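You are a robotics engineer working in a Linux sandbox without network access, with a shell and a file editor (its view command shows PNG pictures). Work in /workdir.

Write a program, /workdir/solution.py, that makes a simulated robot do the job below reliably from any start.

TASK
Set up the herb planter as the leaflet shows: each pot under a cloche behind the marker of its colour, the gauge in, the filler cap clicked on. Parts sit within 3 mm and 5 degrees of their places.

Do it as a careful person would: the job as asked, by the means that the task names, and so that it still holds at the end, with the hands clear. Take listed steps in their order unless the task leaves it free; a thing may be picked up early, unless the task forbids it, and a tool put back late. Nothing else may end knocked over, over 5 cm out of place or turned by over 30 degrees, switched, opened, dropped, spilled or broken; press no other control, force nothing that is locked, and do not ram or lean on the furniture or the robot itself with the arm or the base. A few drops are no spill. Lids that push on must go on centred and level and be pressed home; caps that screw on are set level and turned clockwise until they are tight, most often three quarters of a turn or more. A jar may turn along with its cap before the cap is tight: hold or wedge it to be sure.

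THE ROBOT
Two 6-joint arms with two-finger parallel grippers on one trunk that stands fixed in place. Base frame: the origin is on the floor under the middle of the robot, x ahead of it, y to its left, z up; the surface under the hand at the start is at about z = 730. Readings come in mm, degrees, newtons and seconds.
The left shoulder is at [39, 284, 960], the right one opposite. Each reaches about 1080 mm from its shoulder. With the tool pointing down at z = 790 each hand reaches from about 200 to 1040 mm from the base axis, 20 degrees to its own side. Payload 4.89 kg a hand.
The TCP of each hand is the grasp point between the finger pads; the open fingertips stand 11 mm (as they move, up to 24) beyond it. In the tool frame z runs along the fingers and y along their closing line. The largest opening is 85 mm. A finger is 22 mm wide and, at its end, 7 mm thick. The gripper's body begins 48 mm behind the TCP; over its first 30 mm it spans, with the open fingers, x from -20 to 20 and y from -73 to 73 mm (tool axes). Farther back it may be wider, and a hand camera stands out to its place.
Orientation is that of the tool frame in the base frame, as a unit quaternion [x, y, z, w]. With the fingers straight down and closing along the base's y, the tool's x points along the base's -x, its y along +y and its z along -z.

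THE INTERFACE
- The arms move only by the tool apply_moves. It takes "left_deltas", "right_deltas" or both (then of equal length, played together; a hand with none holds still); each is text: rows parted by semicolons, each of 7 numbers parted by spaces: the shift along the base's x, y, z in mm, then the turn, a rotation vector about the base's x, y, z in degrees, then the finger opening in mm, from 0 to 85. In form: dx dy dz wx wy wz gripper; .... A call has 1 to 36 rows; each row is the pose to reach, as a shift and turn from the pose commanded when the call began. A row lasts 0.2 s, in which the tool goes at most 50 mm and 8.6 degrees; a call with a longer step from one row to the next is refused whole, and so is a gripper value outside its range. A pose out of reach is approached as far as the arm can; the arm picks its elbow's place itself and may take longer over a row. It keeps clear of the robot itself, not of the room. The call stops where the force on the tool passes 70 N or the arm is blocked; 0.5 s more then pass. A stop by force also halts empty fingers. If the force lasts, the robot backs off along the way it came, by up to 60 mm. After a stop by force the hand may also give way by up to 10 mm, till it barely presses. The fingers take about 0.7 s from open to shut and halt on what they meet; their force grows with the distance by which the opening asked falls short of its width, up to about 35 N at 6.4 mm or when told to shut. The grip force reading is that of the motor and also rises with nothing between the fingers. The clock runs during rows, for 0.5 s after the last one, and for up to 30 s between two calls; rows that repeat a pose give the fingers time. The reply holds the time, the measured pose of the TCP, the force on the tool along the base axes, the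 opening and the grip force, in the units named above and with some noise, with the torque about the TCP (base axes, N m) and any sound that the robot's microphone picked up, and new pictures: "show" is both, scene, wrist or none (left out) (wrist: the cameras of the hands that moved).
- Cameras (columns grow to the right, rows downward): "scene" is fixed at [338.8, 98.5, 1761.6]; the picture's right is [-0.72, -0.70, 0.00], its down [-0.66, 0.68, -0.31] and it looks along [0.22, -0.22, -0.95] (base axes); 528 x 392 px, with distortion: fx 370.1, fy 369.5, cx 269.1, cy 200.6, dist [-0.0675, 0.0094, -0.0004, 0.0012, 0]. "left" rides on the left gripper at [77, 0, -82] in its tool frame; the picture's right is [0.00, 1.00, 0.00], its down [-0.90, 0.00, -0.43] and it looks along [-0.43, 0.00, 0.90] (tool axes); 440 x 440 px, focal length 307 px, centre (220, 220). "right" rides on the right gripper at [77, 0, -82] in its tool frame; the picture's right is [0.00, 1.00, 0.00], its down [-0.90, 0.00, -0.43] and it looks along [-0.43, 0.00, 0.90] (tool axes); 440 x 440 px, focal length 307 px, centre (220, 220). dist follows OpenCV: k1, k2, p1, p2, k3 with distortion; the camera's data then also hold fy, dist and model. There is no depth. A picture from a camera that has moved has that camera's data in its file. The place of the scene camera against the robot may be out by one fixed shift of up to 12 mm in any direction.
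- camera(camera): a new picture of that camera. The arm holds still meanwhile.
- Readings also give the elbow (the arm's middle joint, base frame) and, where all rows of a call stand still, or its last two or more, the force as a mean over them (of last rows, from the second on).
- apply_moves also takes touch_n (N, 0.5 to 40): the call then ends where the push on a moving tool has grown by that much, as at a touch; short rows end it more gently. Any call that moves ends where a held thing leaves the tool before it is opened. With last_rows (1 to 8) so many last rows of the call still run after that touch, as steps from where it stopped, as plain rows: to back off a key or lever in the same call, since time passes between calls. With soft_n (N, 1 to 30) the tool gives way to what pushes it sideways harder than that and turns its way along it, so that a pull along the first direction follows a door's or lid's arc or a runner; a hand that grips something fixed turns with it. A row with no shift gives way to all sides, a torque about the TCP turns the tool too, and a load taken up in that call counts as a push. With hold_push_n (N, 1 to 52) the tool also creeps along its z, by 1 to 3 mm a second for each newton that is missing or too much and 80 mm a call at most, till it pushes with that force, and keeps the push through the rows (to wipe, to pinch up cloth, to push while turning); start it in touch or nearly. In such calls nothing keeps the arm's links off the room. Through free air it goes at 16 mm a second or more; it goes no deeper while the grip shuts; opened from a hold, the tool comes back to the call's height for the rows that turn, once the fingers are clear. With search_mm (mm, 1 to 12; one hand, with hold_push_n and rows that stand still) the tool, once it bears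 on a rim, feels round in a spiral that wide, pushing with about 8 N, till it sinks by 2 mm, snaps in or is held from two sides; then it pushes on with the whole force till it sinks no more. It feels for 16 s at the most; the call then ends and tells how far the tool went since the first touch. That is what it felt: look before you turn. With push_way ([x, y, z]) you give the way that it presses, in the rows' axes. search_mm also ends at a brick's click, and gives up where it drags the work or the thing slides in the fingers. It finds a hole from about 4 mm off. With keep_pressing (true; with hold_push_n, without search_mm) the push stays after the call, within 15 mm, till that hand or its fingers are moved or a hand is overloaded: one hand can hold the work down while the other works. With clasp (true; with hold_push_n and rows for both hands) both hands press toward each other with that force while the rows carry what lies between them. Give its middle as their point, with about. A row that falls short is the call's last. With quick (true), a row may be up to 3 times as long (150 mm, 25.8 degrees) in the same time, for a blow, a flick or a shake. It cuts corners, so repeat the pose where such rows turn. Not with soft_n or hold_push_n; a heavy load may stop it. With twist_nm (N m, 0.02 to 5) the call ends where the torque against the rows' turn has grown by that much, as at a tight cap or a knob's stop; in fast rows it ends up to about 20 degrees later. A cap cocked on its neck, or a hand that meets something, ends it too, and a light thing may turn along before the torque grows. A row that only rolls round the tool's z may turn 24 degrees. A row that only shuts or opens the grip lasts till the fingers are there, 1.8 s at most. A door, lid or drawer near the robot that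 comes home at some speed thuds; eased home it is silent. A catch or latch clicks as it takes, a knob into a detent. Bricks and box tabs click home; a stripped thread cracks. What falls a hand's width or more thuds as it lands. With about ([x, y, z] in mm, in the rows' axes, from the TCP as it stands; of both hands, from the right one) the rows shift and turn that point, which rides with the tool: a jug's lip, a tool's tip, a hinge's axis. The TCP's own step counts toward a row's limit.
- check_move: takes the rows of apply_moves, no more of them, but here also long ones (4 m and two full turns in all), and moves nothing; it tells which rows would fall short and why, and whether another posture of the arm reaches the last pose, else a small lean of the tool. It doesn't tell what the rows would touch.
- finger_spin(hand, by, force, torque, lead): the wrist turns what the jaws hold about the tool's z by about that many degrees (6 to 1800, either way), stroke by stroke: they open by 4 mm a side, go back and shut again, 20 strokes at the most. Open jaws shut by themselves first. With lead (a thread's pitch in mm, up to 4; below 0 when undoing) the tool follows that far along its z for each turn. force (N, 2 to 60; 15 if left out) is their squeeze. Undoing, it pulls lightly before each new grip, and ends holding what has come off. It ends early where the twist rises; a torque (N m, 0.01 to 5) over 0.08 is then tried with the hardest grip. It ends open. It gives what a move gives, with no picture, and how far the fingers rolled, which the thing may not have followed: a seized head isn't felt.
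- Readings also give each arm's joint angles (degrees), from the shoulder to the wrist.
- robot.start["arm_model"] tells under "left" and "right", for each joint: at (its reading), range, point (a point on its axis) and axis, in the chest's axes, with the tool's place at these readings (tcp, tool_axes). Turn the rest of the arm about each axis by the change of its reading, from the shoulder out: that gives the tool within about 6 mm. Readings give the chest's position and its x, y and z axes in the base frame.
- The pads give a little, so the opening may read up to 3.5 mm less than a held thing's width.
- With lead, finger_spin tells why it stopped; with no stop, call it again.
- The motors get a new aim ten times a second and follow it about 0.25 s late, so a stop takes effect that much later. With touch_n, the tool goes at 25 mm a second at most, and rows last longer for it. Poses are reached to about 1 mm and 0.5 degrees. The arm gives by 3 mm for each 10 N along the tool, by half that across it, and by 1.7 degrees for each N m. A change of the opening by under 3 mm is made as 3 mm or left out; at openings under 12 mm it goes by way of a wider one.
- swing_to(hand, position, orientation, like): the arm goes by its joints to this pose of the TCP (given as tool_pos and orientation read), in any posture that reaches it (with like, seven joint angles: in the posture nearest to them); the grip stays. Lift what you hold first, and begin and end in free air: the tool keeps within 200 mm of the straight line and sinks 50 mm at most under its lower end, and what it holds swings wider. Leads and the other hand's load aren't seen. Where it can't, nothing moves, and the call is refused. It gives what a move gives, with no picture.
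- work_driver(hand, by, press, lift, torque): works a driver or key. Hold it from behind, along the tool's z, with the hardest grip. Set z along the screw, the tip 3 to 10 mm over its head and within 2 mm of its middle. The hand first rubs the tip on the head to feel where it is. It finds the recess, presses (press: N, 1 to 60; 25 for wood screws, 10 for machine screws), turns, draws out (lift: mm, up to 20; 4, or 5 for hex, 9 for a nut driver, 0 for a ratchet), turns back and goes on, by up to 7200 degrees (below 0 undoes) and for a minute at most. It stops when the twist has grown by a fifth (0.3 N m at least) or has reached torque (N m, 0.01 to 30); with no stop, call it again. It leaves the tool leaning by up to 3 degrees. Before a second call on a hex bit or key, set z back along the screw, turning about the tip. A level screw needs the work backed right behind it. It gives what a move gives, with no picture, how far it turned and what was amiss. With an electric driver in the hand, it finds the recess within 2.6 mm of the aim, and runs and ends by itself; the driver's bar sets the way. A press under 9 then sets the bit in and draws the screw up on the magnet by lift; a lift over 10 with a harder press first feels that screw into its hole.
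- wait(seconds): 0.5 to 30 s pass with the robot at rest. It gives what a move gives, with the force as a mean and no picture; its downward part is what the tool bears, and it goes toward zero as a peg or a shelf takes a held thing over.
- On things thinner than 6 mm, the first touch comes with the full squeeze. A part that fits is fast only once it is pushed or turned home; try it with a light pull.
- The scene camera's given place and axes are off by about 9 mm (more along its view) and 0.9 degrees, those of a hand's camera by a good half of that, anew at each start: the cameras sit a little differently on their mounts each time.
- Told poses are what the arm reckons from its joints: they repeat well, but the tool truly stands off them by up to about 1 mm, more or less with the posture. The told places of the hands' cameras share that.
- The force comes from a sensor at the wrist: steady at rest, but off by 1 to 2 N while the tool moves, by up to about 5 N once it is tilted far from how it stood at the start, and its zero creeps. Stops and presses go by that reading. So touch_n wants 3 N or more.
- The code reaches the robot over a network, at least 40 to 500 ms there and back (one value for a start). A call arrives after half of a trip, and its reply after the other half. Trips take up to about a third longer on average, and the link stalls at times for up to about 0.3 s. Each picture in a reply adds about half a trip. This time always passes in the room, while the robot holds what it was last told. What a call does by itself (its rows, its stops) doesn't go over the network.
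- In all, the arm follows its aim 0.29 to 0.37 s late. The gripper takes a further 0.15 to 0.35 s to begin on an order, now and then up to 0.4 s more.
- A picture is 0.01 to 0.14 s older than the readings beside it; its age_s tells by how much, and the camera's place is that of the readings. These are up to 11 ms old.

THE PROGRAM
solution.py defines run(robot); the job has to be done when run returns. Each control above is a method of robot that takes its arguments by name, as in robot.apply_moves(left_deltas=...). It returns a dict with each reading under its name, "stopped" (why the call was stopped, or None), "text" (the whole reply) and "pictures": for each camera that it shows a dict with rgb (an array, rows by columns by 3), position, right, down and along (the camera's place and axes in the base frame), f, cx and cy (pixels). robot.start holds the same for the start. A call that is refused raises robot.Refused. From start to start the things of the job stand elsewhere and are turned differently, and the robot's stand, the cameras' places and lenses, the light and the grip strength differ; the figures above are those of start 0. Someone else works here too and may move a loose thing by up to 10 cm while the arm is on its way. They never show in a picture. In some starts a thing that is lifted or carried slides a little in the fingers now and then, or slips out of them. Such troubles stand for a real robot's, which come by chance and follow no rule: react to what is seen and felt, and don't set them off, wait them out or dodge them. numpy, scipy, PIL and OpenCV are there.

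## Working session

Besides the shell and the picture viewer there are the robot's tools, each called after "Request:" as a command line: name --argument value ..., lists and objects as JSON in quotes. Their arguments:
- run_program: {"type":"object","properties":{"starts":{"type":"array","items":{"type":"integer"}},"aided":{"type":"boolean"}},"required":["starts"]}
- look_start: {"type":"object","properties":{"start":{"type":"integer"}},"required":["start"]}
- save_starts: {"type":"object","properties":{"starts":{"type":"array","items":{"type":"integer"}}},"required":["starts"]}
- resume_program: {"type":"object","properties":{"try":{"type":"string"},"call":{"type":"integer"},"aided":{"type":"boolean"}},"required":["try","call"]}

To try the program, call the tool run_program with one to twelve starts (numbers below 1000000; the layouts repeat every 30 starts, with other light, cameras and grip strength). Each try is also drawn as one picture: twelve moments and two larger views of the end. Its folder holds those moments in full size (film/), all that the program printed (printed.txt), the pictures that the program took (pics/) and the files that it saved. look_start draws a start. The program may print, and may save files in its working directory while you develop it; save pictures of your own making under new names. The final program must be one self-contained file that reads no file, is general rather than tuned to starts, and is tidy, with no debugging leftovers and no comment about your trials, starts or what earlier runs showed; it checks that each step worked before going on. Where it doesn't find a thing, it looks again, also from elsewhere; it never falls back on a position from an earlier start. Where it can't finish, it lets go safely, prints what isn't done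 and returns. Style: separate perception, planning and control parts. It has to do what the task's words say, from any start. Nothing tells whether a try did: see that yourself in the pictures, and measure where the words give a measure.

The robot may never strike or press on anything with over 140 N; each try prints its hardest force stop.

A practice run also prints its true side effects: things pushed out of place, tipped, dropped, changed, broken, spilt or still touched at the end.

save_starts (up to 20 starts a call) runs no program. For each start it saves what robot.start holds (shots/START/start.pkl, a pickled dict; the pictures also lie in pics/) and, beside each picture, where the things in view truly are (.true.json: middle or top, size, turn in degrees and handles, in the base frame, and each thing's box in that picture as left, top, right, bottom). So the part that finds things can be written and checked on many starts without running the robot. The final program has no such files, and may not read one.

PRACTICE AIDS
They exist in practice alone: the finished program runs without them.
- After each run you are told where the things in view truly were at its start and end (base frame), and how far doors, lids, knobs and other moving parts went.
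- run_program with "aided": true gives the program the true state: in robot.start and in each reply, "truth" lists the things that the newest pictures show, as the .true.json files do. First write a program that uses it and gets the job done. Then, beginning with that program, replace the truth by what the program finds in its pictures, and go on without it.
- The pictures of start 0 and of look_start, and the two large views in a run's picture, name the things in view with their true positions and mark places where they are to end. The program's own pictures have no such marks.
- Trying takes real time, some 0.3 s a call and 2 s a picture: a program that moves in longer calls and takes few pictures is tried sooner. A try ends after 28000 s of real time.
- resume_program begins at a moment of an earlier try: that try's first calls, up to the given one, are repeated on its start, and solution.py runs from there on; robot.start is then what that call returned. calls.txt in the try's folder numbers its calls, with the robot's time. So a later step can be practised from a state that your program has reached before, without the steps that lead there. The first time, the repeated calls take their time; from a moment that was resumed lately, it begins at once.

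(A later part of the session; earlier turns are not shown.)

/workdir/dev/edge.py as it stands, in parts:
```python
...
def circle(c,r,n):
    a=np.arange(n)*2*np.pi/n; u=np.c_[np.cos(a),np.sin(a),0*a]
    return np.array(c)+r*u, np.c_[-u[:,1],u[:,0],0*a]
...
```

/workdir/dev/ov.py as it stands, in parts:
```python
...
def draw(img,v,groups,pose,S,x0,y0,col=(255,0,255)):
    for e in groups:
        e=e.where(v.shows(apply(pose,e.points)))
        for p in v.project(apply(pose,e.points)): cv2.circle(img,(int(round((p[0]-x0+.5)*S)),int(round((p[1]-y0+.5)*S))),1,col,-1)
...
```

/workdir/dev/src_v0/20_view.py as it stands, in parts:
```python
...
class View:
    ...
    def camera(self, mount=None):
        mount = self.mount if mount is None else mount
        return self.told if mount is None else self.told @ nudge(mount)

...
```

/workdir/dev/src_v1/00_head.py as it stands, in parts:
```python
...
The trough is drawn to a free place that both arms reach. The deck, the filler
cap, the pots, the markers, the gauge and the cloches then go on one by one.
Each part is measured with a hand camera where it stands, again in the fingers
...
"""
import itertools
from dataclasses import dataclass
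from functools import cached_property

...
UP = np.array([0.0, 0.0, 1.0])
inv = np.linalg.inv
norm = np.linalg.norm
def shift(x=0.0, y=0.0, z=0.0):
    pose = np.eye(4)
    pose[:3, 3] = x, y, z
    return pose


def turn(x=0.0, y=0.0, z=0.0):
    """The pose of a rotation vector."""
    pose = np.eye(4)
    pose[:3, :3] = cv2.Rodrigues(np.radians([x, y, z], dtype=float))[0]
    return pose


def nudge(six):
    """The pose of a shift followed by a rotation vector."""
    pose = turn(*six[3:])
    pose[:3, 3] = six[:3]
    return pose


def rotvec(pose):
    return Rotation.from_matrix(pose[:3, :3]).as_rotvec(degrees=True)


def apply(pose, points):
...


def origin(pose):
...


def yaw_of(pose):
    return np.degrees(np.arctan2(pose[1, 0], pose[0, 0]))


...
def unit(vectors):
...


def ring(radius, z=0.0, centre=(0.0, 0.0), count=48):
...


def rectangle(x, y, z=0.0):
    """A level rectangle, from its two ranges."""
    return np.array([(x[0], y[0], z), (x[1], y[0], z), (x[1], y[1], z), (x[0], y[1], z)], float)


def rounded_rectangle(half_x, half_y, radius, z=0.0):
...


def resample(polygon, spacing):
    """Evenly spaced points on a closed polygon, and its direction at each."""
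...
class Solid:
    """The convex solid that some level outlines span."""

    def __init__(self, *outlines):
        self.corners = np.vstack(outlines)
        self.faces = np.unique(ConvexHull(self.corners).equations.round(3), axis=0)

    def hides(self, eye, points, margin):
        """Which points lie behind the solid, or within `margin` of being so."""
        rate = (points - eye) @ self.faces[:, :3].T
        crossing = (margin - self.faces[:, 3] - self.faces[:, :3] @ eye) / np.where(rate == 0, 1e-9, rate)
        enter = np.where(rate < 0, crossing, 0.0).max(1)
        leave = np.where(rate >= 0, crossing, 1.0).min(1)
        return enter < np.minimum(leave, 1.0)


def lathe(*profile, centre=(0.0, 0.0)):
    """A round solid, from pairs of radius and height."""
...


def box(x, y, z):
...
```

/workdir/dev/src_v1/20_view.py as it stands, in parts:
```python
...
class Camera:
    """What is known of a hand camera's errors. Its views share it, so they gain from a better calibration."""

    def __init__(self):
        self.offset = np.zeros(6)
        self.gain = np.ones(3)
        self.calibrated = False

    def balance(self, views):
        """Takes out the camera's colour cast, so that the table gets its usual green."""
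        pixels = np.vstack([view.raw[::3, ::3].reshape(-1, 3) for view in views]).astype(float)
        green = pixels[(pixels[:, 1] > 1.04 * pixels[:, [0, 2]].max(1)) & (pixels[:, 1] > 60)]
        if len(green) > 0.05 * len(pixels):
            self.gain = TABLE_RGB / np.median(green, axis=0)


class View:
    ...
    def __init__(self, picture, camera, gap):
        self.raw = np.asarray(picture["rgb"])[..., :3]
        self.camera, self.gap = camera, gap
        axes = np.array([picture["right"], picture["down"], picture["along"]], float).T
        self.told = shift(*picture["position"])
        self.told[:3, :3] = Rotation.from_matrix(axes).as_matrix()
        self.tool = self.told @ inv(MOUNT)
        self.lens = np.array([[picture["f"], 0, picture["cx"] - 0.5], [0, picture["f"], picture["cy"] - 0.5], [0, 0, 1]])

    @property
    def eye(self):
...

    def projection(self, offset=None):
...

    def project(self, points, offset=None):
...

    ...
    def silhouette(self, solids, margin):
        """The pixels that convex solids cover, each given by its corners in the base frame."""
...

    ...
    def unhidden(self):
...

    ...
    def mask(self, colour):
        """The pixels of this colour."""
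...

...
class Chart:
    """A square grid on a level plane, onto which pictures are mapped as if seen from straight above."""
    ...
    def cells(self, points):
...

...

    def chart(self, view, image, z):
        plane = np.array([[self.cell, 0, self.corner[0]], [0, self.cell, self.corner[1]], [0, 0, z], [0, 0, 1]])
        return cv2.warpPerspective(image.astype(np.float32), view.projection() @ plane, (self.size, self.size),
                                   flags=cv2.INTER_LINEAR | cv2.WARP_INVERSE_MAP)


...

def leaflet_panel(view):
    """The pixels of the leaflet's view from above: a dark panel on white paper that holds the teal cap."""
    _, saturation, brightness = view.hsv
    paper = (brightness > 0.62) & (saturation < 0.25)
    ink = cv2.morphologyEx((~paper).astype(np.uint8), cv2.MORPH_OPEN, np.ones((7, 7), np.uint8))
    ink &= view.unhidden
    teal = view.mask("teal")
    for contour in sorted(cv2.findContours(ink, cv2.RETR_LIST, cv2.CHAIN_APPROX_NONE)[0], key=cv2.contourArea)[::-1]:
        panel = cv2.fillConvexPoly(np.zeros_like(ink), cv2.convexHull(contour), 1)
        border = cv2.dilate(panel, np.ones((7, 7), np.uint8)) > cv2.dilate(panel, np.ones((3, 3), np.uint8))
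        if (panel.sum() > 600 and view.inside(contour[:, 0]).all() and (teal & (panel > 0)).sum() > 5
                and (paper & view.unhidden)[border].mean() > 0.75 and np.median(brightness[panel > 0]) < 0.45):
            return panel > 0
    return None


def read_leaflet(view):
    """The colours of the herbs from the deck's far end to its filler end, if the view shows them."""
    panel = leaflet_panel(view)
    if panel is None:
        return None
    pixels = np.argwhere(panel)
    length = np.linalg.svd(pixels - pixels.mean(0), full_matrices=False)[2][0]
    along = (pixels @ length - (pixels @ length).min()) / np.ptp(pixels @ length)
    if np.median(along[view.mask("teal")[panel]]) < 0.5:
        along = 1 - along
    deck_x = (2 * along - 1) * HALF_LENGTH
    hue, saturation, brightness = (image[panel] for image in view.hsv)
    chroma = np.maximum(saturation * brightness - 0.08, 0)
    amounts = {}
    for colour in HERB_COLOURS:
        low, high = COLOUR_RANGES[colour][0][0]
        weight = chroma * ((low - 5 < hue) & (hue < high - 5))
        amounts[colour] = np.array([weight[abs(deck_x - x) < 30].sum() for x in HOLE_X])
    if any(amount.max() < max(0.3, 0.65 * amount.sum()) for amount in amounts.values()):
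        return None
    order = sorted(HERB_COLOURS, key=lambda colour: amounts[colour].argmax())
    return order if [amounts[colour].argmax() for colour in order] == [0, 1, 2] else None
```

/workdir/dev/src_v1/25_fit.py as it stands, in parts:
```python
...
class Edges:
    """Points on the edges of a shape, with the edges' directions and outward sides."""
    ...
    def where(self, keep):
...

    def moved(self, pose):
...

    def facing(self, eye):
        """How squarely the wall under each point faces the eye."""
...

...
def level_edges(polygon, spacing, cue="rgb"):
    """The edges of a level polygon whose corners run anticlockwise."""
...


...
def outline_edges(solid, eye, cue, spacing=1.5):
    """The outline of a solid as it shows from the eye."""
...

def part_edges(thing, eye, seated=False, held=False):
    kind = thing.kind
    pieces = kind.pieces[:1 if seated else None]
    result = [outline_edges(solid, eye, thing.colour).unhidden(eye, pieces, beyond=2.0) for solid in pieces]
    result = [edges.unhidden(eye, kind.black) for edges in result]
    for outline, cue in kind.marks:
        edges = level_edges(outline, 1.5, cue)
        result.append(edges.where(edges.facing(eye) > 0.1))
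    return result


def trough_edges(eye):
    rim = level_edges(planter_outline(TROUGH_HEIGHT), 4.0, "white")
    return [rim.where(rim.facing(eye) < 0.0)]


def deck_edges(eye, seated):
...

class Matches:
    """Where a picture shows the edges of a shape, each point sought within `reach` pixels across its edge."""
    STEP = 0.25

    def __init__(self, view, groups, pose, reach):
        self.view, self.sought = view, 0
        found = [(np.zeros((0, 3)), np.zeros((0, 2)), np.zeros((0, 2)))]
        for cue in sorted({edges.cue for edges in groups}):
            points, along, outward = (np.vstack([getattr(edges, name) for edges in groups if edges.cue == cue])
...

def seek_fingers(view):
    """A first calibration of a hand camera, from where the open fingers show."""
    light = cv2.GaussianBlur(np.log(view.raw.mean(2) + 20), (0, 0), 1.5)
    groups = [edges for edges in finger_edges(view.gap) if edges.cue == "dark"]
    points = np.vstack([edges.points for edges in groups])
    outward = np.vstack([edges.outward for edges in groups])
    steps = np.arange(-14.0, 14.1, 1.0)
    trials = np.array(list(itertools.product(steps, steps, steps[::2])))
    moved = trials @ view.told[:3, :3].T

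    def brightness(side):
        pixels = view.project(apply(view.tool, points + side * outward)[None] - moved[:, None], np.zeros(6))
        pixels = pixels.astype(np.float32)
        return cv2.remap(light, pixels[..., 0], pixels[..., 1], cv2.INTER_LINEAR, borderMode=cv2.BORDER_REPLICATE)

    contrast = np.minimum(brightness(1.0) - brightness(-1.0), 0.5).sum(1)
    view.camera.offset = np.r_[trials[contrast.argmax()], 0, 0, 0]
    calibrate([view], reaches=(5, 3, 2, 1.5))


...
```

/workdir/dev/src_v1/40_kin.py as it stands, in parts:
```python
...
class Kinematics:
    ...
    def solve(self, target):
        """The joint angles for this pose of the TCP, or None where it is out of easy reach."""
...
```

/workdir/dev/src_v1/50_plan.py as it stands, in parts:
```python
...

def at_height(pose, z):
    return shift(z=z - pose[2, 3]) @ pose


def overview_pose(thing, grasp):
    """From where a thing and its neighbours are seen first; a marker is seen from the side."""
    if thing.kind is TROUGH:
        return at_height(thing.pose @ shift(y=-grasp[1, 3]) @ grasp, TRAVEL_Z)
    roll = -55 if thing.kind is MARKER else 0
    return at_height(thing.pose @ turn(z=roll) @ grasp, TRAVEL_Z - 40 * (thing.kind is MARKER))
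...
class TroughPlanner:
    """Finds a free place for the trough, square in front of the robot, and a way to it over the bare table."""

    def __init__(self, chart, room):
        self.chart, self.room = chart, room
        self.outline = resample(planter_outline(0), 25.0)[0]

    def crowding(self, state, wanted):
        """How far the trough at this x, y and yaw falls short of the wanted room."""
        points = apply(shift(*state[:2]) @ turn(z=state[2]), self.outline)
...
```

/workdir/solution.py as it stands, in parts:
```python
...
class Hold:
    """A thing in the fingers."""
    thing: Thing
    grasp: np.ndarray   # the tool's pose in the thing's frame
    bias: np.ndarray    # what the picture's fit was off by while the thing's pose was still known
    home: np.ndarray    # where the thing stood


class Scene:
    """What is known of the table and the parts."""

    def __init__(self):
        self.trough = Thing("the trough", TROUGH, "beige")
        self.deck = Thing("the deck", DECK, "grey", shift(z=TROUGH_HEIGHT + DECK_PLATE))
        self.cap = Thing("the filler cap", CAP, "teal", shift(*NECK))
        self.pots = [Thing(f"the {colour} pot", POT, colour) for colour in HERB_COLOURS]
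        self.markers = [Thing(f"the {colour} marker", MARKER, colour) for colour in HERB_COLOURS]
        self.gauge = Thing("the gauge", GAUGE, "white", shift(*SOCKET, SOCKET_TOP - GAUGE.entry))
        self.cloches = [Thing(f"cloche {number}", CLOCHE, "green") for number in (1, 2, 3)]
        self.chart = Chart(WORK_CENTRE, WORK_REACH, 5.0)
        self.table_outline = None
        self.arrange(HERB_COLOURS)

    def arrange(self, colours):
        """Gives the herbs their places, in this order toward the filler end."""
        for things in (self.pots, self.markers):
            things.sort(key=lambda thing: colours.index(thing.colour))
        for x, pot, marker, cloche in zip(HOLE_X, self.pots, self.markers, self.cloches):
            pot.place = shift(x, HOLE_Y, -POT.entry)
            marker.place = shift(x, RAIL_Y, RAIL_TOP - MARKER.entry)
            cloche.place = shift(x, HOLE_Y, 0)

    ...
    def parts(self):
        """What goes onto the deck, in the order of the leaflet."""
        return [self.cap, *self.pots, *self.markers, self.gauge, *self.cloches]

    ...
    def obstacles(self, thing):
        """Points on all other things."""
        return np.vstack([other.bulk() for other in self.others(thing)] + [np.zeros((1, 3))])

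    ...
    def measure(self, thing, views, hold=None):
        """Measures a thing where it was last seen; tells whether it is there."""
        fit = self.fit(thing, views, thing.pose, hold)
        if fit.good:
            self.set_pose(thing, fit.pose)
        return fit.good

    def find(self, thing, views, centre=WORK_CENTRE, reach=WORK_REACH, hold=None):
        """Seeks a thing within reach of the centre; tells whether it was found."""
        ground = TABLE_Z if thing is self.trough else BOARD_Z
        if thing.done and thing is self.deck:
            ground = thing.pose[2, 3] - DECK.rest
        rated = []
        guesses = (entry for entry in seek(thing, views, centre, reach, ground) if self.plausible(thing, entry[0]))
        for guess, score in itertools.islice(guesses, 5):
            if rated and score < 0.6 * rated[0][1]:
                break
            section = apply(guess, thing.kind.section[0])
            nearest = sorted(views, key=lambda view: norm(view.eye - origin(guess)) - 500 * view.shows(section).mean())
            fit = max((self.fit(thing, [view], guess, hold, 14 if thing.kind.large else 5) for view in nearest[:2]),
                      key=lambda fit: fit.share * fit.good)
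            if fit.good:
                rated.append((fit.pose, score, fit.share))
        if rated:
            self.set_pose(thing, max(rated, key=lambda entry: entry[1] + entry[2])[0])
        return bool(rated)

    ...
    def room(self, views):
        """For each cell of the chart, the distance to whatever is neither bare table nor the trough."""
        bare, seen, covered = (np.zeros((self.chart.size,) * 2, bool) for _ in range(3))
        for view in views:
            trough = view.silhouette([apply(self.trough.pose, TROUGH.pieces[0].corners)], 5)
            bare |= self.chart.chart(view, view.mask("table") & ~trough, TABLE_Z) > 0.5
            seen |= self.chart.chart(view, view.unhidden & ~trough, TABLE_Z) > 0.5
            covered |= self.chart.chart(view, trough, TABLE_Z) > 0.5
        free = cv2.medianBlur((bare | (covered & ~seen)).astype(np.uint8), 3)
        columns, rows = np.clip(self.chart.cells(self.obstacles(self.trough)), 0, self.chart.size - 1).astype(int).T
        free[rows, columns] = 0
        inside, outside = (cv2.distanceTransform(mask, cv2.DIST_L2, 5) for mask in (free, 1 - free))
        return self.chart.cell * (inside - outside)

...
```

View /tmp/b.png

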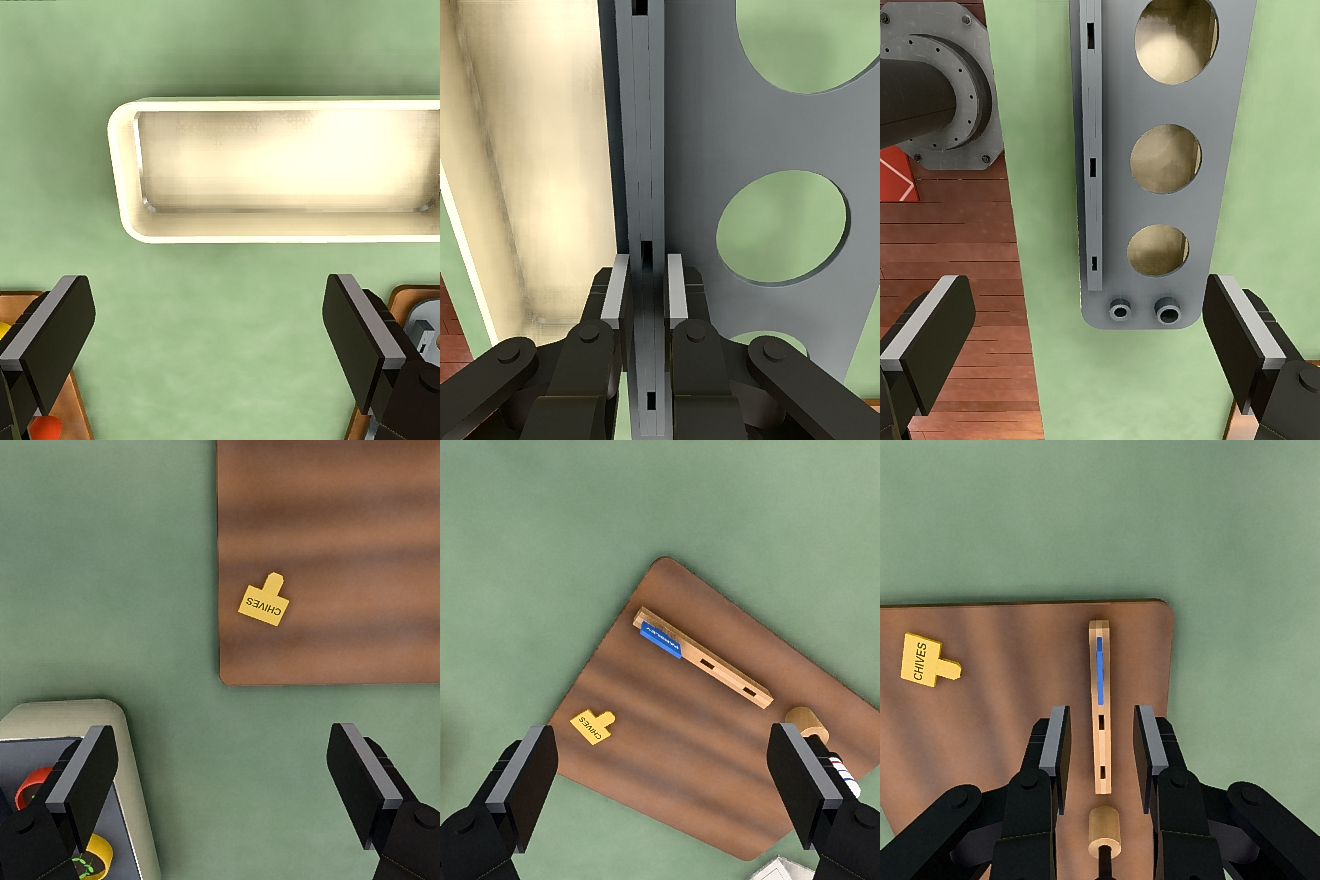

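```bash
cd /workdir && python - <<'E'
import re
p='dev/src/00_head.py'; s=open(p).read()
s=s.replace("from dataclasses import dataclass\n","from dataclasses import dataclass, field, replace\n")
s=s.replace('''def yaw_of(pose):''','''def at_height(pose, z):
    return shift(z=z - pose[2, 3]) @ pose


def distance(pose, other):
    return norm(origin(pose) - origin(other))


def yaw_of(pose):''')
s=s.replace('''def rectangle(x, y, z=0.0):''','''def mirrored(half, z=0.0):
    """A level polygon that is symmetric about the x axis, from its corners on one side."""
    outline = np.vstack([half, np.multiply(half[::-1], [1, -1])])
    return np.c_[outline, np.full(len(outline), z)]


def rectangle(x, y, z=0.0):''')
s=s.replace('"""The convex solid that some level outlines span."""','"""The convex solid that some outlines span."""')
open(p,'w').write(s)
E
cat > dev/src/10_model.py <<'E'
# =============================================================================
# The kit and the hand, by their dimensions
# =============================================================================

TABLE_Z = 730.0
BOARD_Z = TABLE_Z + 10.0
HERB_COLOURS = ("red", "yellow", "blue")

# A part's frame lies in the middle of its foot. The deck's lies in the middle
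# of its top face, with the filler neck toward +x and the rail toward -y.
HALF_LENGTH, HALF_WIDTH, CORNER = 145.0, 55.0, 22.0
TROUGH_HEIGHT, TROUGH_WALL = 58.0, 6.0
DECK_PLATE, DECK_LIP = 4.0, 7.0
HOLE_X, HOLE_Y, HOLE_RADIUS = (-92.0, -16.0, 60.0), 10.0, 25.5
NECK, NECK_TOP, CAP_TOP = (117.0, 22.0), 12.0, 16.6
SOCKET, SOCKET_TOP = (117.0, -20.0), 8.0
RAIL_X, RAIL_Y, RAIL_TOP = (-118.0, 86.0), -42.0, 16.0


def planter_outline(z):
    return rounded_rectangle(HALF_LENGTH, HALF_WIDTH, CORNER, z)


def rail_outline(z):
    return rectangle(RAIL_X, (RAIL_Y - 6.0, RAIL_Y + 6.0), z)


def on_its_side(middle, slope=0.0):
    """The frame of a part that lies along x, with this point of its axis at the origin."""
    return turn(y=90 - slope) @ turn(z=90) @ shift(z=-middle)


@dataclass(eq=False)
class Posture:
    """A way in which a part rests, described in a level frame."""
    section: list       # outlines of the level cut by which it is sought from above
    symmetry: float     # the turn after which it looks the same; 0 for any turn
    grip: tuple         # where the fingertips go; they close along y
    width: float        # what then lies between them
    rest: float = 0.0   # the level frame's height over the ground
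    frame: np.ndarray = field(default_factory=shift)    # the part's own frame


@dataclass(eq=False)
class Kind:
    """A sort of part: how it looks, what room it takes and how it is handled."""
    pieces: list        # solids in the part's own colour; the first still shows when the part is in
    bulk: list          # outlines that a hand has to keep clear of
    entry: float        # its height over its seat when it starts to go in
    upright: Posture
    fallen: tuple = ()  # the postures in which it may lie after a fall
    holder: tuple = ()  # outlines of the rack or stand in which it waits
    black: tuple = ()   # its black solids
    marks: tuple = ()   # level edges within its outline, each with the cue that is bright above it
    large: bool = False

    @property
    def solids(self):
        return [*self.pieces, *self.black]


TROUGH = Kind(
    pieces=[Solid(planter_outline(0), planter_outline(TROUGH_HEIGHT))],
    bulk=[planter_outline(TROUGH_HEIGHT), planter_outline(TROUGH_HEIGHT / 2)], entry=0, large=True,
    upright=Posture([planter_outline(TROUGH_HEIGHT)], 180, (0, TROUGH_WALL / 2 - HALF_WIDTH, 32), TROUGH_WALL))
DECK = Kind(
    pieces=[Solid(planter_outline(-DECK_PLATE), planter_outline(0))],
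    bulk=[planter_outline(0), rail_outline(RAIL_TOP), ring(11.2, NECK_TOP, NECK), ring(9.5, SOCKET_TOP, SOCKET)],
    entry=DECK_LIP, large=True,
    upright=Posture([planter_outline(0), *(ring(HOLE_RADIUS, 0, (x, HOLE_Y)) for x in HOLE_X)],
                    360, (0, RAIL_Y, 2.5), 12, rest=DECK_PLATE + DECK_LIP))
CAP = Kind(
    pieces=[lathe((14.8, 0), (14.8, 15.7), (14.0, CAP_TOP))],
    bulk=[ring(15, CAP_TOP), ring(15, 6)], entry=NECK_TOP,
    upright=Posture([ring(14, 14)], 0, (0, 0, 3), 30))
POT = Kind(
    pieces=[lathe((28.2, 41.7), (28.2, 54.2), (27.5, 55.8), (26, 56.4)), lathe((19.4, 0), (25, 42))],
    marks=((ring(25.9, 55.6), "dark"),),
    bulk=[ring(12, 56), ring(28, 56), ring(28, 42), ring(22, 20)], entry=42,
    upright=Posture([ring(28.5, 53), ring(24, 53)], 0, (0, 0, 44.5), 56))
MARKER = Kind(
    pieces=[box((-17, 17), (-1.5, 1.5), (15, 37)),
            Solid(*(rectangle((-x, x), (-1.5, 1.5), z) for x, z in ((3.5, 0), (6, 2.5), (6, 15))))],
    bulk=[rectangle((-17, 17), (-1.5, 1.5), z) for z in (37, 20)], entry=15,
    holder=(rectangle((-26, 26), (-6, 6), 14),),
    upright=Posture([rectangle((-16, 16), (-2.5, 2.5), 27)], 180, (0, 0, 18), 3, rest=1),
    fallen=(Posture([mirrored([(15, 17), (-7, 17), (-7, 6), (-22, 6)], 1.5)], 360, (4, 0, -1.5), 34,
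                    rest=1.5, frame=on_its_side(22)),))
GAUGE = Kind(
    pieces=[lathe((7.3, 59), (7.3, 84), (6.3, 86), (4.5, 87))],
    black=(lathe((9, 55.5), (9, 59)), lathe((3.6, 0), (4.65, 1.5), (4.65, 55.5))),
    marks=((ring(7.3, 64.6), "white"), (ring(7.3, 72.8), "white"), (ring(7.3, 81.1), "white")),
    bulk=[ring(7.5, 87), ring(7.5, 73), ring(9, 59), ring(5, 40), ring(5, 20), ring(5, 2)], entry=55.5,
    holder=(ring(13, 30), ring(13, 10)),
    upright=Posture([ring(7.5, 80)], 0, (0, 0, 63), 14.5))
CLOCHE = Kind(
    pieces=[lathe((9, 66), (9, 75), (8.2, 76))],
    bulk=[ring(9, 76), ring(14, 64), ring(24, 56), ring(32.5, 42), ring(32.5, 20), ring(32.5, 5)], entry=14,
    upright=Posture([ring(8.5, 73)], 0, (0, 0, 66), 18))


@dataclass(eq=False)
class Thing:
    """One of the parts, with what is known of it."""
    name: str
    kind: Kind
    colour: str
    place: np.ndarray = None        # its seat, in the frame of the part that takes it
    pose: np.ndarray = None         # where it rests; None while it is lost or in a hand
    posture: Posture = None
    last_seen: np.ndarray = None    # the point near which a lost thing is sought first
    handled: bool = False           # whether a hand has had it, so that it may have fallen
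    done: bool = False              # whether it sits in its seat

    @property
    def fallen(self):
        return self.posture in self.kind.fallen

    @property
    def level_frame(self):
        return self.pose @ inv(self.posture.frame)

    def points(self, outlines):
        return apply(self.pose, np.vstack([resample(outline, 4.0)[0] for outline in outlines]))


DOWN = np.diag([-1.0, 1.0, -1.0, 1.0])
MOUNT = shift(77.0, 0.0, -81.6) @ turn(y=-25.48) @ turn(z=90.0)
FULL_OPENING, PAD_HALF = 85.0, 11.0


def tip_reach(gap):
    """How far the fingertips stand beyond the TCP at this opening."""
    link = 57.15
    return -32.9 + link * np.sqrt(1 - ((gap / 2 - 5.5) / link) ** 2)


def finger_boxes(gap):
    """Boxes in the tool frame that hold the fingers, each as its lowest and highest corner."""
    tip, half = tip_reach(gap), gap / 2
    one_side = [((-11, half, tip - 8), (11, half + 7, tip)),
                ((-11, half, tip - 38), (11, half + 13, tip - 8)),
                ((-19.5, half + 1, tip - 56), (19.5, half + 34, tip - 35)),
                ((-19.5, min(half, 6), -95), (19.5, min(half + 46, 73), tip - 56))]
    other_side = [((low[0], -high[1], low[2]), (high[0], -low[1], high[2])) for low, high in one_side]
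    return np.array(one_side + other_side, float)


BODY_BOXES = np.array([((-20, -42, -80), (20, 42, -48)), ((-38, -38, -200), (38, 38, -72)),
                       ((-58, -22, -115), (-35, 22, -72)), ((68, -17, -112), (106, 17, -73))], float)
E
python - <<'E'
p='/workdir/dev/src/20_view.py'; s=open(p).read()
s=s.replace('''    """What is known of a hand camera's errors. Its views share it, so they gain from a better calibration."""

    def __init__(self):
        self.offset = np.zeros(6)
''','''    """What is known of a hand camera. Its views share it, so they all gain from a better calibration."""

    def __init__(self, position):
        self.mount = shift(*(position - origin(MOUNT))) @ MOUNT     # as told, in the tool frame
        self.offset = np.zeros(6)                                   # what that is off by
''')
s=s.replace("self.tool = self.told @ inv(MOUNT)","self.tool = self.told @ inv(camera.mount)")
s=s.replace('''        self.lens = np.array([[picture["f"], 0, picture["cx"] - 0.5], [0, picture["f"], picture["cy"] - 0.5], [0, 0, 1]])
''','''        focal, column, row = picture["f"], picture["cx"] - 0.5, picture["cy"] - 0.5
        self.lens = np.array([[focal, 0, column], [0, focal, row], [0, 0, 1]])
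''')
s=s.replace('''        self.camera, self.gap = camera, gap
''','''        self.camera, self.gap = camera, gap
        self.load = None    # the solids of what the hand holds, and their pose
''')
a=s.index("    def chart(self, view, image, z):"); b=s.index("def leaflet_panel")
s=s[:a]+'''    def draw(self, view, image, z):
        plane = np.array([[self.cell, 0, self.corner[0]], [0, self.cell, self.corner[1]], [0, 0, z], [0, 0, 1]])
        return cv2.warpPerspective(image.astype(np.float32), view.projection() @ plane, (self.size, self.size),
                                   flags=cv2.INTER_LINEAR | cv2.WARP_INVERSE_MAP)

    def share(self, views, masks, z):
        """For each cell, the share of the views of it in which it lies on their mask."""
        seen = sum(self.draw(view, view.unhidden, z) for view in views)
        return sum(self.draw(view, mask, z) for view, mask in zip(views, masks)) / np.maximum(seen, 0.5)

    def largest_patch(self, cells):
        """The convex outline of the largest broad patch of these cells, or None."""
        broad = cv2.morphologyEx(cells.astype(np.uint8), cv2.MORPH_OPEN, np.ones((7, 7), np.uint8))
        contours = cv2.findContours(broad, cv2.RETR_EXTERNAL, cv2.CHAIN_APPROX_SIMPLE)[0]
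        return self.point(*cv2.convexHull(max(contours, key=cv2.contourArea))[:, 0].T) if contours else None


def depth_within(outline, point):
    """How far a point lies inside an outline, seen from above; below 0 outside it."""
    return cv2.pointPolygonTest(outline[:, :2].astype(np.float32), (float(point[0]), float(point[1])), True)


def section_kernel(section, yaw, cell):
    """A filter that gives 1 where a section is filled and its surroundings are empty."""
    fine = 4
    half = int((norm(section[0][:, :2], axis=1).max() + 16) / cell)
    side = (2 * half + 1) * fine
    core = np.zeros((side, side), np.uint8)
    outlines = [apply(turn(z=yaw), outline)[:, :2] * fine / cell + (side - 1) / 2 for outline in section]
    cv2.fillPoly(core, [outline.round().astype(np.int32) for outline in outlines], 1)
    away = cv2.distanceTransform(1 - core, cv2.DIST_L2, 3) * cell / fine
    halo = (away > 4) & (away < 14)
    kernel = core / core.sum() - halo / halo.sum()
    return kernel.reshape(2 * half + 1, fine, 2 * half + 1, fine).sum((1, 3)).astype(np.float32)


def seek(thing, posture, views, centre, reach, ground):
    """Yields likely level frames of a thing that rests near the centre, each with a score, the best first."""
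    large = thing.kind.large
    chart = Chart(centre, reach + 160 * large, 4.0 if large else 2.0)
    masks = [view.mask(thing.colour) for view in views]
    filled = chart.share(views, masks, ground + posture.rest + posture.section[0][0, 2])
    score, yaws = np.zeros_like(filled), np.zeros_like(filled)
    for yaw in np.arange(0, posture.symmetry or 1, 4.0 if large else 10.0) - posture.symmetry / 2:
        kernel = section_kernel(posture.section, yaw, chart.cell)
        response = cv2.filter2D(filled, -1, kernel, borderType=cv2.BORDER_CONSTANT)
        yaws[response > score] = yaw
        score = np.maximum(score, response)
    while score.max() > 0.2:
        row, column = np.unravel_index(score.argmax(), score.shape)
        yield shift(*chart.point(column, row), ground + posture.rest) @ turn(z=yaws[row, column]), score.max()
        cv2.circle(score, (int(column), int(row)), int(30 / chart.cell), 0, -1)


'''+s[b:]
open(p,'w').write(s)

p='/workdir/dev/src/25_fit.py'; s=open(p).read()
a=s.index("def part_edges("); b=s.index("def trough_edges")
s=s[:a]+'''def part_edges(thing, eye):
    """The edges of a small part that show from the eye."""
    kind = thing.kind
    sunk = thing.done or (kind.holder and not thing.fallen)
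    pieces = kind.pieces[:1] if sunk else kind.pieces
    result = [outline_edges(solid, eye, thing.colour).unhidden(eye, pieces, beyond=2.0).unhidden(eye, kind.black)
              for solid in pieces]
    if thing.fallen:
        return result + [outline_edges(solid, eye, "dark").unhidden(eye, kind.solids, beyond=2.0)
                         for solid in kind.black]
    for outline, cue in kind.marks:
        edges = level_edges(outline, 1.5, cue)
        result.append(edges.where(edges.facing(eye) > 0.1))
    return result


'''+s[b:]
a=s.index("class Matches:"); b=s.index("def seek_fingers")
s=s[:a]+'''def edge_pixels(view, edges, pose):
    """Where edges show in a view, with their directions and their outward normals there."""
    pixels, ahead, outside = (view.project(apply(pose, edges.points + 0.1 * way))
                              for way in (0, edges.along, edges.outward))
    along = unit(ahead - pixels)
    normals = along[:, ::-1] * [-1, 1]
    return pixels, along, normals * np.where((normals * (outside - pixels)).sum(1) < 0, -1, 1)[:, None]


def sample(image, pixels):
    pixels = pixels.astype(np.float32)
    return cv2.remap(image, pixels[..., 0], pixels[..., 1], cv2.INTER_CUBIC, borderMode=cv2.BORDER_REPLICATE)


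class Matches:
    """Where a picture shows the edges of a shape, each point sought within `reach` pixels across its edge."""
    STEP = 0.25

    def __init__(self, view, groups, pose, reach):
        self.view, self.sought = view, 0
        found = [(np.zeros((0, 3)), np.zeros((0, 2)), np.zeros((0, 2)))]
        for cue in sorted({edges.cue for edges in groups}):
            points, along, outward = (np.vstack([getattr(edges, name) for edges in groups if edges.cue == cue])
                                      for name in ("points", "along", "outward"))
            if len(points):
                self.sought += len(points)
                found.append(self._seek(Edges(points, along, outward, cue), pose, reach))
        self.points, self.pixels, self.normals = (np.vstack(column) for column in zip(*found))

    def _seek(self, edges, pose, reach):
        pixels, along, normals = edge_pixels(self.view, edges, pose)
        offsets = np.arange(-reach - 1.5, reach + 1.51, self.STEP)
        image = self.view.cue(edges.cue)
        profile = np.mean([sample(image, (pixels + aside * along)[:, None] + offsets[:, None] * normals[:, None])
                           for aside in (-0.8, 0.0, 0.8)], axis=0)
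        slope = gaussian_filter1d(profile, 2.4, axis=1, order=1, mode="nearest") / self.STEP
        slope = norm(slope, axis=2) / 1.5 if edges.cue == "rgb" else -slope
        middle = slope[:, 1:-1]
        peaks = (middle >= slope[:, :-2]) & (middle > slope[:, 2:]) & (abs(offsets[1:-1]) <= reach)
        best = np.where(peaks, middle * np.exp(-0.5 * (offsets[1:-1] / reach) ** 2), 0).argmax(1)
        rows = np.arange(len(best))
        before, peak, after = (slope[rows, best + k] for k in range(3))
        place = offsets[best + 1] + self.STEP * 0.5 * (before - after) / np.minimum(before - 2 * peak + after, -1e-6)
        good = peaks[rows, best] & (peak > 4.0)
        return edges.points[good], (pixels + place[:, None] * normals)[good], normals[good]

    def errors(self, pose, offset=None):
        return ((self.view.project(apply(pose, self.points), offset) - self.pixels) * self.normals).sum(1)


def shown_edges(view, shape, pose):
    """`shape` gives the edges that show from a view's eye, both in the shape's frame."""
    groups = [edges.where(view.shows(apply(pose, edges.points))) for edges in shape(apply(inv(pose), view.eye))]
    if view.load is not None:
        solids, held = view.load
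        groups = [edges.unhidden(apply(inv(pose), view.eye), solids, inv(pose) @ held) for edges in groups]
    return [edges for edges in groups if len(edges.points)]


def match_shape(view, shape, pose, reach):
    return Matches(view, shown_edges(view, shape, pose), pose, reach)


@dataclass
class Fit:
    pose: np.ndarray
    share: float    # of the edge points in view, how many were found where the pose puts them
    count: int
    spread: float   # how far the shape could shift on the level without the pictures telling

    @property
    def shows(self):
        return self.share > 0.55 and self.count >= 15

    @property
    def good(self):
        return self.shows and self.spread < 2.0


def fit_shape(shape, views, guess, leeway, reach=8.0, pivot=np.eye(4)):
    """The pose near `guess` at which a shape's edges lie on those in the pictures.

    `leeway` tells how far the shape is expected to shift along the pivot's axes and to turn about them.
    """
    change, leeway = np.zeros(6), np.array(leeway, float)

    def pose(six):
        return guess @ pivot @ nudge(six) @ inv(pivot)

    def errors(six):
        return np.concatenate([match.errors(pose(six)) for match in matches])

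    for span in [span for span in (14, 8, 5, 3, 2, 1.5) if span <= reach]:
        matches = [match_shape(view, shape, pose(change), span) for view in views]
        for _ in range(4):
            error = errors(change)
            slopes = np.array([(errors(change + 0.01 * axis) - error) / 0.01 for axis in np.eye(6)]).T
            weight = 1 / (1 + (error / (0.3 * span)) ** 2)
            certainty = slopes.T @ (weight[:, None] * slopes) + np.diag(leeway ** -2)
            change = change - np.linalg.solve(certainty, slopes.T @ (weight * error) + change / leeway ** 2)
    count = int((abs(errors(change)) < 1.0).sum())
    spread = np.linalg.eigvalsh(certainty[:2, :2])[0] ** -0.5
    return Fit(pose(change), count / max(1, sum(match.sought for match in matches)), count, spread)


def seek_slide(shape, view, pose):
    """How far a shape has slid down its axis from this pose: where its crosswise edges show the most contrast."""
    slides = np.arange(-3.0, 20.0, 0.5)
    score = np.zeros(len(slides))
    for edges in shown_edges(view, shape, pose):
        normals = edge_pixels(view, edges, pose)[2]
        track = view.project(apply(pose, edges.points - slides[:, None, None] * UP))
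        crosswise = (unit(track[-1] - track[0]) * normals).sum(1) ** 2
        inside, outside = (sample(view.cue(edges.cue), track + side * normals) for side in (-1.5, 1.5))
        contrast = norm(inside - outside, axis=2) if edges.cue == "rgb" else np.maximum(inside - outside, 0)
        score += np.sqrt(contrast) @ crosswise
    return slides[(score * (1 - 0.01 * abs(slides))).argmax()]


'''+s[b:]
s=s.replace('''        pixels = view.project(apply(view.tool, points + side * outward)[None] - moved[:, None], np.zeros(6))
        pixels = pixels.astype(np.float32)
        return cv2.remap(light, pixels[..., 0], pixels[..., 1], cv2.INTER_LINEAR, borderMode=cv2.BORDER_REPLICATE)
''','''        return sample(light, view.project(apply(view.tool, points + side * outward) - moved[:, None], np.zeros(6)))
''')
open(p,'w').write(s)
E
cat > dev/src/30_scene.py <<'E'
# =============================================================================
# Perception: the things on the table
# =============================================================================

WORK_CENTRE, WORK_REACH = (650.0, -170.0), 780.0
SEAT_TOLERANCE = 2.5


@dataclass
class Hold:
    """A thing in the fingers."""
    thing: Thing
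    home: np.ndarray        # where it can be set down again
    taken: np.ndarray       # the tool's pose in the thing's frame when the fingers shut
    grasp: np.ndarray       # the same now
    bias: np.ndarray = field(default_factory=shift)     # what the picture was off by while the pose was known


class Scene:
    """What is known of the table and the parts."""

    def __init__(self):
        self.trough = Thing("the trough", TROUGH, "beige")
        self.deck = Thing("the deck", DECK, "grey", shift(z=TROUGH_HEIGHT + DECK_PLATE))
        self.cap = Thing("the filler cap", CAP, "teal", shift(*NECK))
        self.pots = [Thing(f"the {colour} pot", POT, colour) for colour in HERB_COLOURS]
        self.markers = [Thing(f"the {colour} marker", MARKER, colour) for colour in HERB_COLOURS]
        self.gauge = Thing("the gauge", GAUGE, "white", shift(*SOCKET, SOCKET_TOP - GAUGE.entry))
        self.cloches = [Thing(f"cloche {number}", CLOCHE, "green") for number in (1, 2, 3)]
        self.chart = Chart(WORK_CENTRE, WORK_REACH, 5.0)
        self.table = self.leaflet = None    # their outlines on the table's level
        self.holders = {}                   # points on the racks and stands, by the name of what waited there
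        self.arrange(HERB_COLOURS)

    def arrange(self, colours):
        """Gives the herbs their places, in this order toward the filler end."""
        for things in (self.pots, self.markers):
            things.sort(key=lambda thing: colours.index(thing.colour))
        for x, pot, marker, cloche in zip(HOLE_X, self.pots, self.markers, self.cloches):
            pot.place = shift(x, HOLE_Y, -POT.entry)
            marker.place = shift(x, RAIL_Y, RAIL_TOP - MARKER.entry)
            cloche.place = shift(x, HOLE_Y, 0)

    @property
    def parts(self):
        """What goes onto the deck, in the order of the leaflet."""
        return [self.cap, *self.pots, *self.markers, self.gauge, *self.cloches]

    @property
    def things(self):
        return [self.trough, self.deck, *self.parts]

    def others(self, thing):
        return [other for other in self.things if other.name != thing.name and other.pose is not None]

    def obstacles(self, thing):
        """Points on all other things."""
        return np.vstack([np.zeros((1, 3)), *self.holders.values(),
                          *(other.points(other.kind.bulk) for other in self.others(thing))])

    def base_of(self, thing):
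        return self.trough if thing.kind is DECK else self.deck

    def seat(self, thing):
        return self.base_of(thing).pose @ thing.place

    def ground_levels(self, thing):
        """The heights on which a thing may rest."""
        if thing.kind is TROUGH:
            return [TABLE_Z]
        if thing.done:
            return [thing.pose[2, 3] - thing.posture.rest]
        if thing.kind.holder and not thing.fallen:
            return [BOARD_Z]
        return [BOARD_Z, TABLE_Z] + ([self.deck.pose[2, 3]] if self.deck.done else [])

    def note(self, thing, pose, posture):
        """Notes how a thing rests; what is built together with it moves along."""
        if thing.kind.large and thing.done and self.deck.done:
            change = pose @ inv(thing.pose)
            for other in self.others(thing):
                if other.done:
                    other.pose = change @ other.pose
        thing.pose, thing.posture, thing.last_seen = pose, posture, None
        if thing.kind.holder and not thing.handled:
            self.holders[thing.name] = thing.points(thing.kind.holder)

    def lose(self, thing, point):
        """Notes that a thing has to be sought, first near this point. The planter is kept where it was."""
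        thing.last_seen = point
        if not (thing.kind.large and thing.done):
            thing.pose, thing.done = None, False

    # ---- shapes ----

    def edges(self, thing, eye):
        if thing.kind is TROUGH:
            return trough_edges(eye)
        if thing.kind is not DECK:
            return part_edges(thing, eye)
        riders = [(part, inv(self.deck.pose) @ part.pose) for part in self.parts if part.done]
        groups = deck_edges(eye, thing.done)
        for part, pose in riders:
            if part.kind in (CAP, POT):
                groups += [edges.moved(pose).where(slice(None, None, 3))
                           for edges in part_edges(part, apply(inv(pose), eye))]
        for part, pose in riders:
            groups = [edges.unhidden(eye, part.kind.solids, pose) for edges in groups]
        return groups

    def shape(self, thing):
        """A thing's edges as a function of the eye, less what the things around it hide."""
        screens = [other for other in self.others(thing)
                   if not other.kind.large and not (other.done and thing.kind is DECK)
                   and distance(other.pose, thing.pose) < (260 if thing.kind.large else 130)]

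        def edges_from(eye):
            groups = self.edges(thing, eye)
            for screen in screens:
                groups = [edges.unhidden(eye, screen.kind.solids, inv(thing.pose) @ screen.pose) for edges in groups]
            return groups
        return edges_from

    # ---- things at rest ----

    def fit(self, thing, views, reach=8.0):
        """Fits a thing that rests at about its pose."""
        shape, guess, level = self.shape(thing), thing.pose, inv(thing.posture.frame)
        yaw = 5.0 if thing.posture.symmetry else 0.01
        if thing.kind is DECK and not thing.done:
            return fit_shape(shape, views, guess, (8, 8, 3, 0.5, 0.5, yaw), reach)
        grounds = self.ground_levels(thing)
        if len(grounds) > 1:
            guess = fit_shape(shape, views, guess, (8, 8, 4, 0.01, 0.01, yaw), reach, level).pose
            foot = (guess @ level)[2, 3] - thing.posture.rest
            guess = shift(z=min((ground - foot for ground in grounds), key=abs)) @ guess
        return fit_shape(shape, views, guess, (8, 8, 0.01, 0.01, 0.01, yaw), reach, level)

    def measure(self, thing, views):
        """Measures a thing where it was last seen; tells whether it is there."""
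        fit = self.fit(thing, views)
        if fit.good:
            self.note(thing, fit.pose, thing.posture)
        return fit.good

    def is_there(self, thing, view):
        fit = self.fit(thing, [view])
        return fit.shows and distance(fit.pose, thing.pose) < (5.0 if thing.kind.large else 3.0)

    def follow(self, thing, views):
        """Measures a thing at or near where it was; tells how far it has gone, or None where it is lost."""
        before = thing.pose
        if self.measure(thing, views) or self.find(thing, views[-1:], origin(before), 130):
            return distance(thing.pose, before)
        self.lose(thing, origin(before))
        return None

    def follow_neighbours(self, thing, view):
        """Measures the loose things around a thing, as far as the view shows them."""
        for other in self.others(thing):
            if (other.kind in (CAP, POT, CLOCHE) and not other.done and distance(other.pose, thing.pose) < 200
                    and view.shows(other.points(other.kind.bulk)).mean() > 0.8 and not self.measure(other, [view])):
                self.find(other, [view], origin(other.pose), 130)

    def in_seat(self, thing, views):
        """Tells whether a part shows in its seat, and notes it there if so."""
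        seated = replace(thing, pose=self.seat(thing), posture=thing.kind.upright, done=True)
        leeway = (8, 8, 3, 1, 1, 5) if thing.kind is DECK else (8, 8, 2, 0.01, 0.01, 5 if thing.kind is MARKER else 0.01)
        fit = fit_shape(self.shape(seated), views, seated.pose, leeway)
        if not fit.good or distance(fit.pose, seated.pose) > SEAT_TOLERANCE:
            return False
        if norm(rotvec(inv(seated.pose) @ fit.pose)) > (1.5 if thing.kind is DECK else 4.0):
            return False
        self.note(thing, seated.pose, seated.posture)
        thing.done = True
        return True

    # ---- finding ----

    def take_stock(self, views):
        """Maps the table and the leaflet, and seeks all things that are missing."""
        if self.table is None:
            green = self.chart.share(views, [view.mask("table") for view in views], TABLE_Z)
            self.table = self.chart.largest_patch(green > 0.1)
        for thing in self.things:
            if self.table is not None and (thing.pose is None or thing.last_seen is not None):
                self.find(thing, views)
            if self.leaflet is None and self.trough.pose is not None:
                paper = [view.mask("beige") & ~self.trough_pixels(view) for view in views]
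                self.leaflet = self.chart.largest_patch(self.chart.share(views, paper, TABLE_Z) > 0.5)

    def trough_pixels(self, view):
        return view.silhouette([apply(self.trough.pose, TROUGH.pieces[0].corners)], 5)

    def plausible(self, thing):
        """Whether a thing may rest at its pose: on the table, off the leaflet's pictures and not in another's place."""
        point = origin(thing.level_frame)
        if depth_within(self.table, point) < 50:
            return False
        if thing.kind is not TROUGH and self.leaflet is not None and depth_within(self.leaflet, point) > -15:
            return False
        if thing.kind.large:
            return True
        on_deck = point[2] - thing.posture.rest > BOARD_Z + 20
        if self.deck.done and on_deck != (depth_within(self.deck.points(DECK.bulk[:1]), point) > 0):
            return False
        return all(norm((other.points(other.kind.bulk) - point)[:, :2], axis=1).min() > 13
                   for other in self.others(thing) if not other.kind.large and other.kind is not MARKER)

    def guesses(self, thing, views, centre, reach):
        """Yields the likely ways in which a thing rests near the centre, each with a score."""
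        for posture in (thing.kind.upright, *(thing.kind.fallen if thing.handled else ())):
            trial = replace(thing, posture=posture)
            grounds = [ground for ground in self.ground_levels(trial) if ground != TABLE_Z] or [TABLE_Z]
            for ground in grounds[:None if thing.handled else 1]:
                found = [(frame, score) for frame, score in
                         itertools.islice(seek(thing, posture, views, centre, reach, ground), 40)
                         if self.plausible(replace(trial, pose=frame @ posture.frame))]
                for frame, score in found[:4]:
                    for spin in (0, 180) if trial.fallen else (0,):
                        if score > 0.6 * found[0][1]:
                            yield replace(trial, pose=frame @ turn(z=spin) @ posture.frame), score

    def find(self, thing, views, centre=WORK_CENTRE, reach=WORK_REACH):
        """Seeks a thing within reach of the centre; tells whether it was found."""
        rated = []
        for guess, score in self.guesses(thing, views, centre, reach):
            section = apply(guess.level_frame, guess.posture.section[0])
            nearest = sorted(views, key=lambda view: norm(view.eye - section[0]) - 500 * view.shows(section).mean())[:2]
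            together = all(view.camera.calibrated for view in nearest)
            for group in [nearest] if together else [[view] for view in nearest]:
                fit = self.fit(guess, group, 14 if thing.kind.large else 5)
                if fit.good:
                    rated.append((score + 2 * fit.share, fit.pose, guess.posture))
        if rated:
            self.note(thing, *max(rated, key=lambda entry: entry[0])[1:])
        return bool(rated)

    def room(self, views):
        """For each cell of the chart, the distance to whatever is neither bare table nor the trough."""
        bare, seen, covered = (np.zeros((self.chart.size,) * 2, bool) for _ in range(3))
        for view in views:
            trough = self.trough_pixels(view)
            bare |= self.chart.draw(view, view.mask("table") & ~trough, TABLE_Z) > 0.5
            seen |= self.chart.draw(view, view.unhidden & ~trough, TABLE_Z) > 0.5
            covered |= self.chart.draw(view, trough, TABLE_Z) > 0.5
        free = cv2.medianBlur((bare | (covered & ~seen)).astype(np.uint8), 3)
        columns, rows = np.clip(self.chart.cells(self.obstacles(self.trough)), 0, self.chart.size - 1).astype(int).T
        free[rows, columns] = 0
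        inside, outside = (cv2.distanceTransform(mask, cv2.DIST_L2, 5) for mask in (free, 1 - free))
        return self.chart.cell * (inside - outside)

    # ---- things in the hand ----

    def fit_held(self, hold, view, leeway, may_have_slid=False):
        thing, posture = hold.thing, hold.thing.posture
        view = copy(view)
        view.load = None

        def shape(eye):
            return self.edges(thing, eye)

        guess = view.tool @ inv(hold.taken) @ inv(hold.bias)
        if may_have_slid:
            guess = guess @ shift(z=-seek_slide(shape, view, guess))
        return fit_shape(shape, [view], guess, leeway, 3.0 if may_have_slid else 8.0,
                         inv(posture.frame) @ shift(*posture.grip))

    def learn_grasp(self, hold, view):
        """Takes from the picture how a thing sits in the fingers."""
        leeway = (3, 1, 3, 1, 3, 0.5) if hold.thing.kind.large else (2, 0.3, 2, 0.3, 2, 0.01)
        fit = self.fit_held(hold, view, leeway)
        if fit.shows:
            hold.taken = hold.grasp = inv(fit.pose) @ view.tool

    def learn_bias(self, hold, view):
        """Notes how a thing shows in the fingers while its pose is still known."""
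        fit = self.fit_held(hold, view, (2, 0.3, 1, 0.3, 0.5, 0.01))
        if fit.shows:
            hold.bias = inv(fit.pose) @ view.tool @ inv(hold.taken)

    def follow_slide(self, hold, view):
        """Notes how far an upright thing has slid in the fingers since they shut."""
        fit = self.fit_held(hold, view, (0.4, 0.2, 2, 0.1, 0.5, 0.01), may_have_slid=True)
        if fit.shows:
            grasp = inv(fit.pose @ hold.bias) @ view.tool
            hold.grasp = grasp if distance(grasp, hold.taken) > 0.8 else hold.taken
E
sed -i 's/^import itertools$/import itertools\nfrom copy import copy/' dev/src/00_head.py
```

```text
(no output)
```

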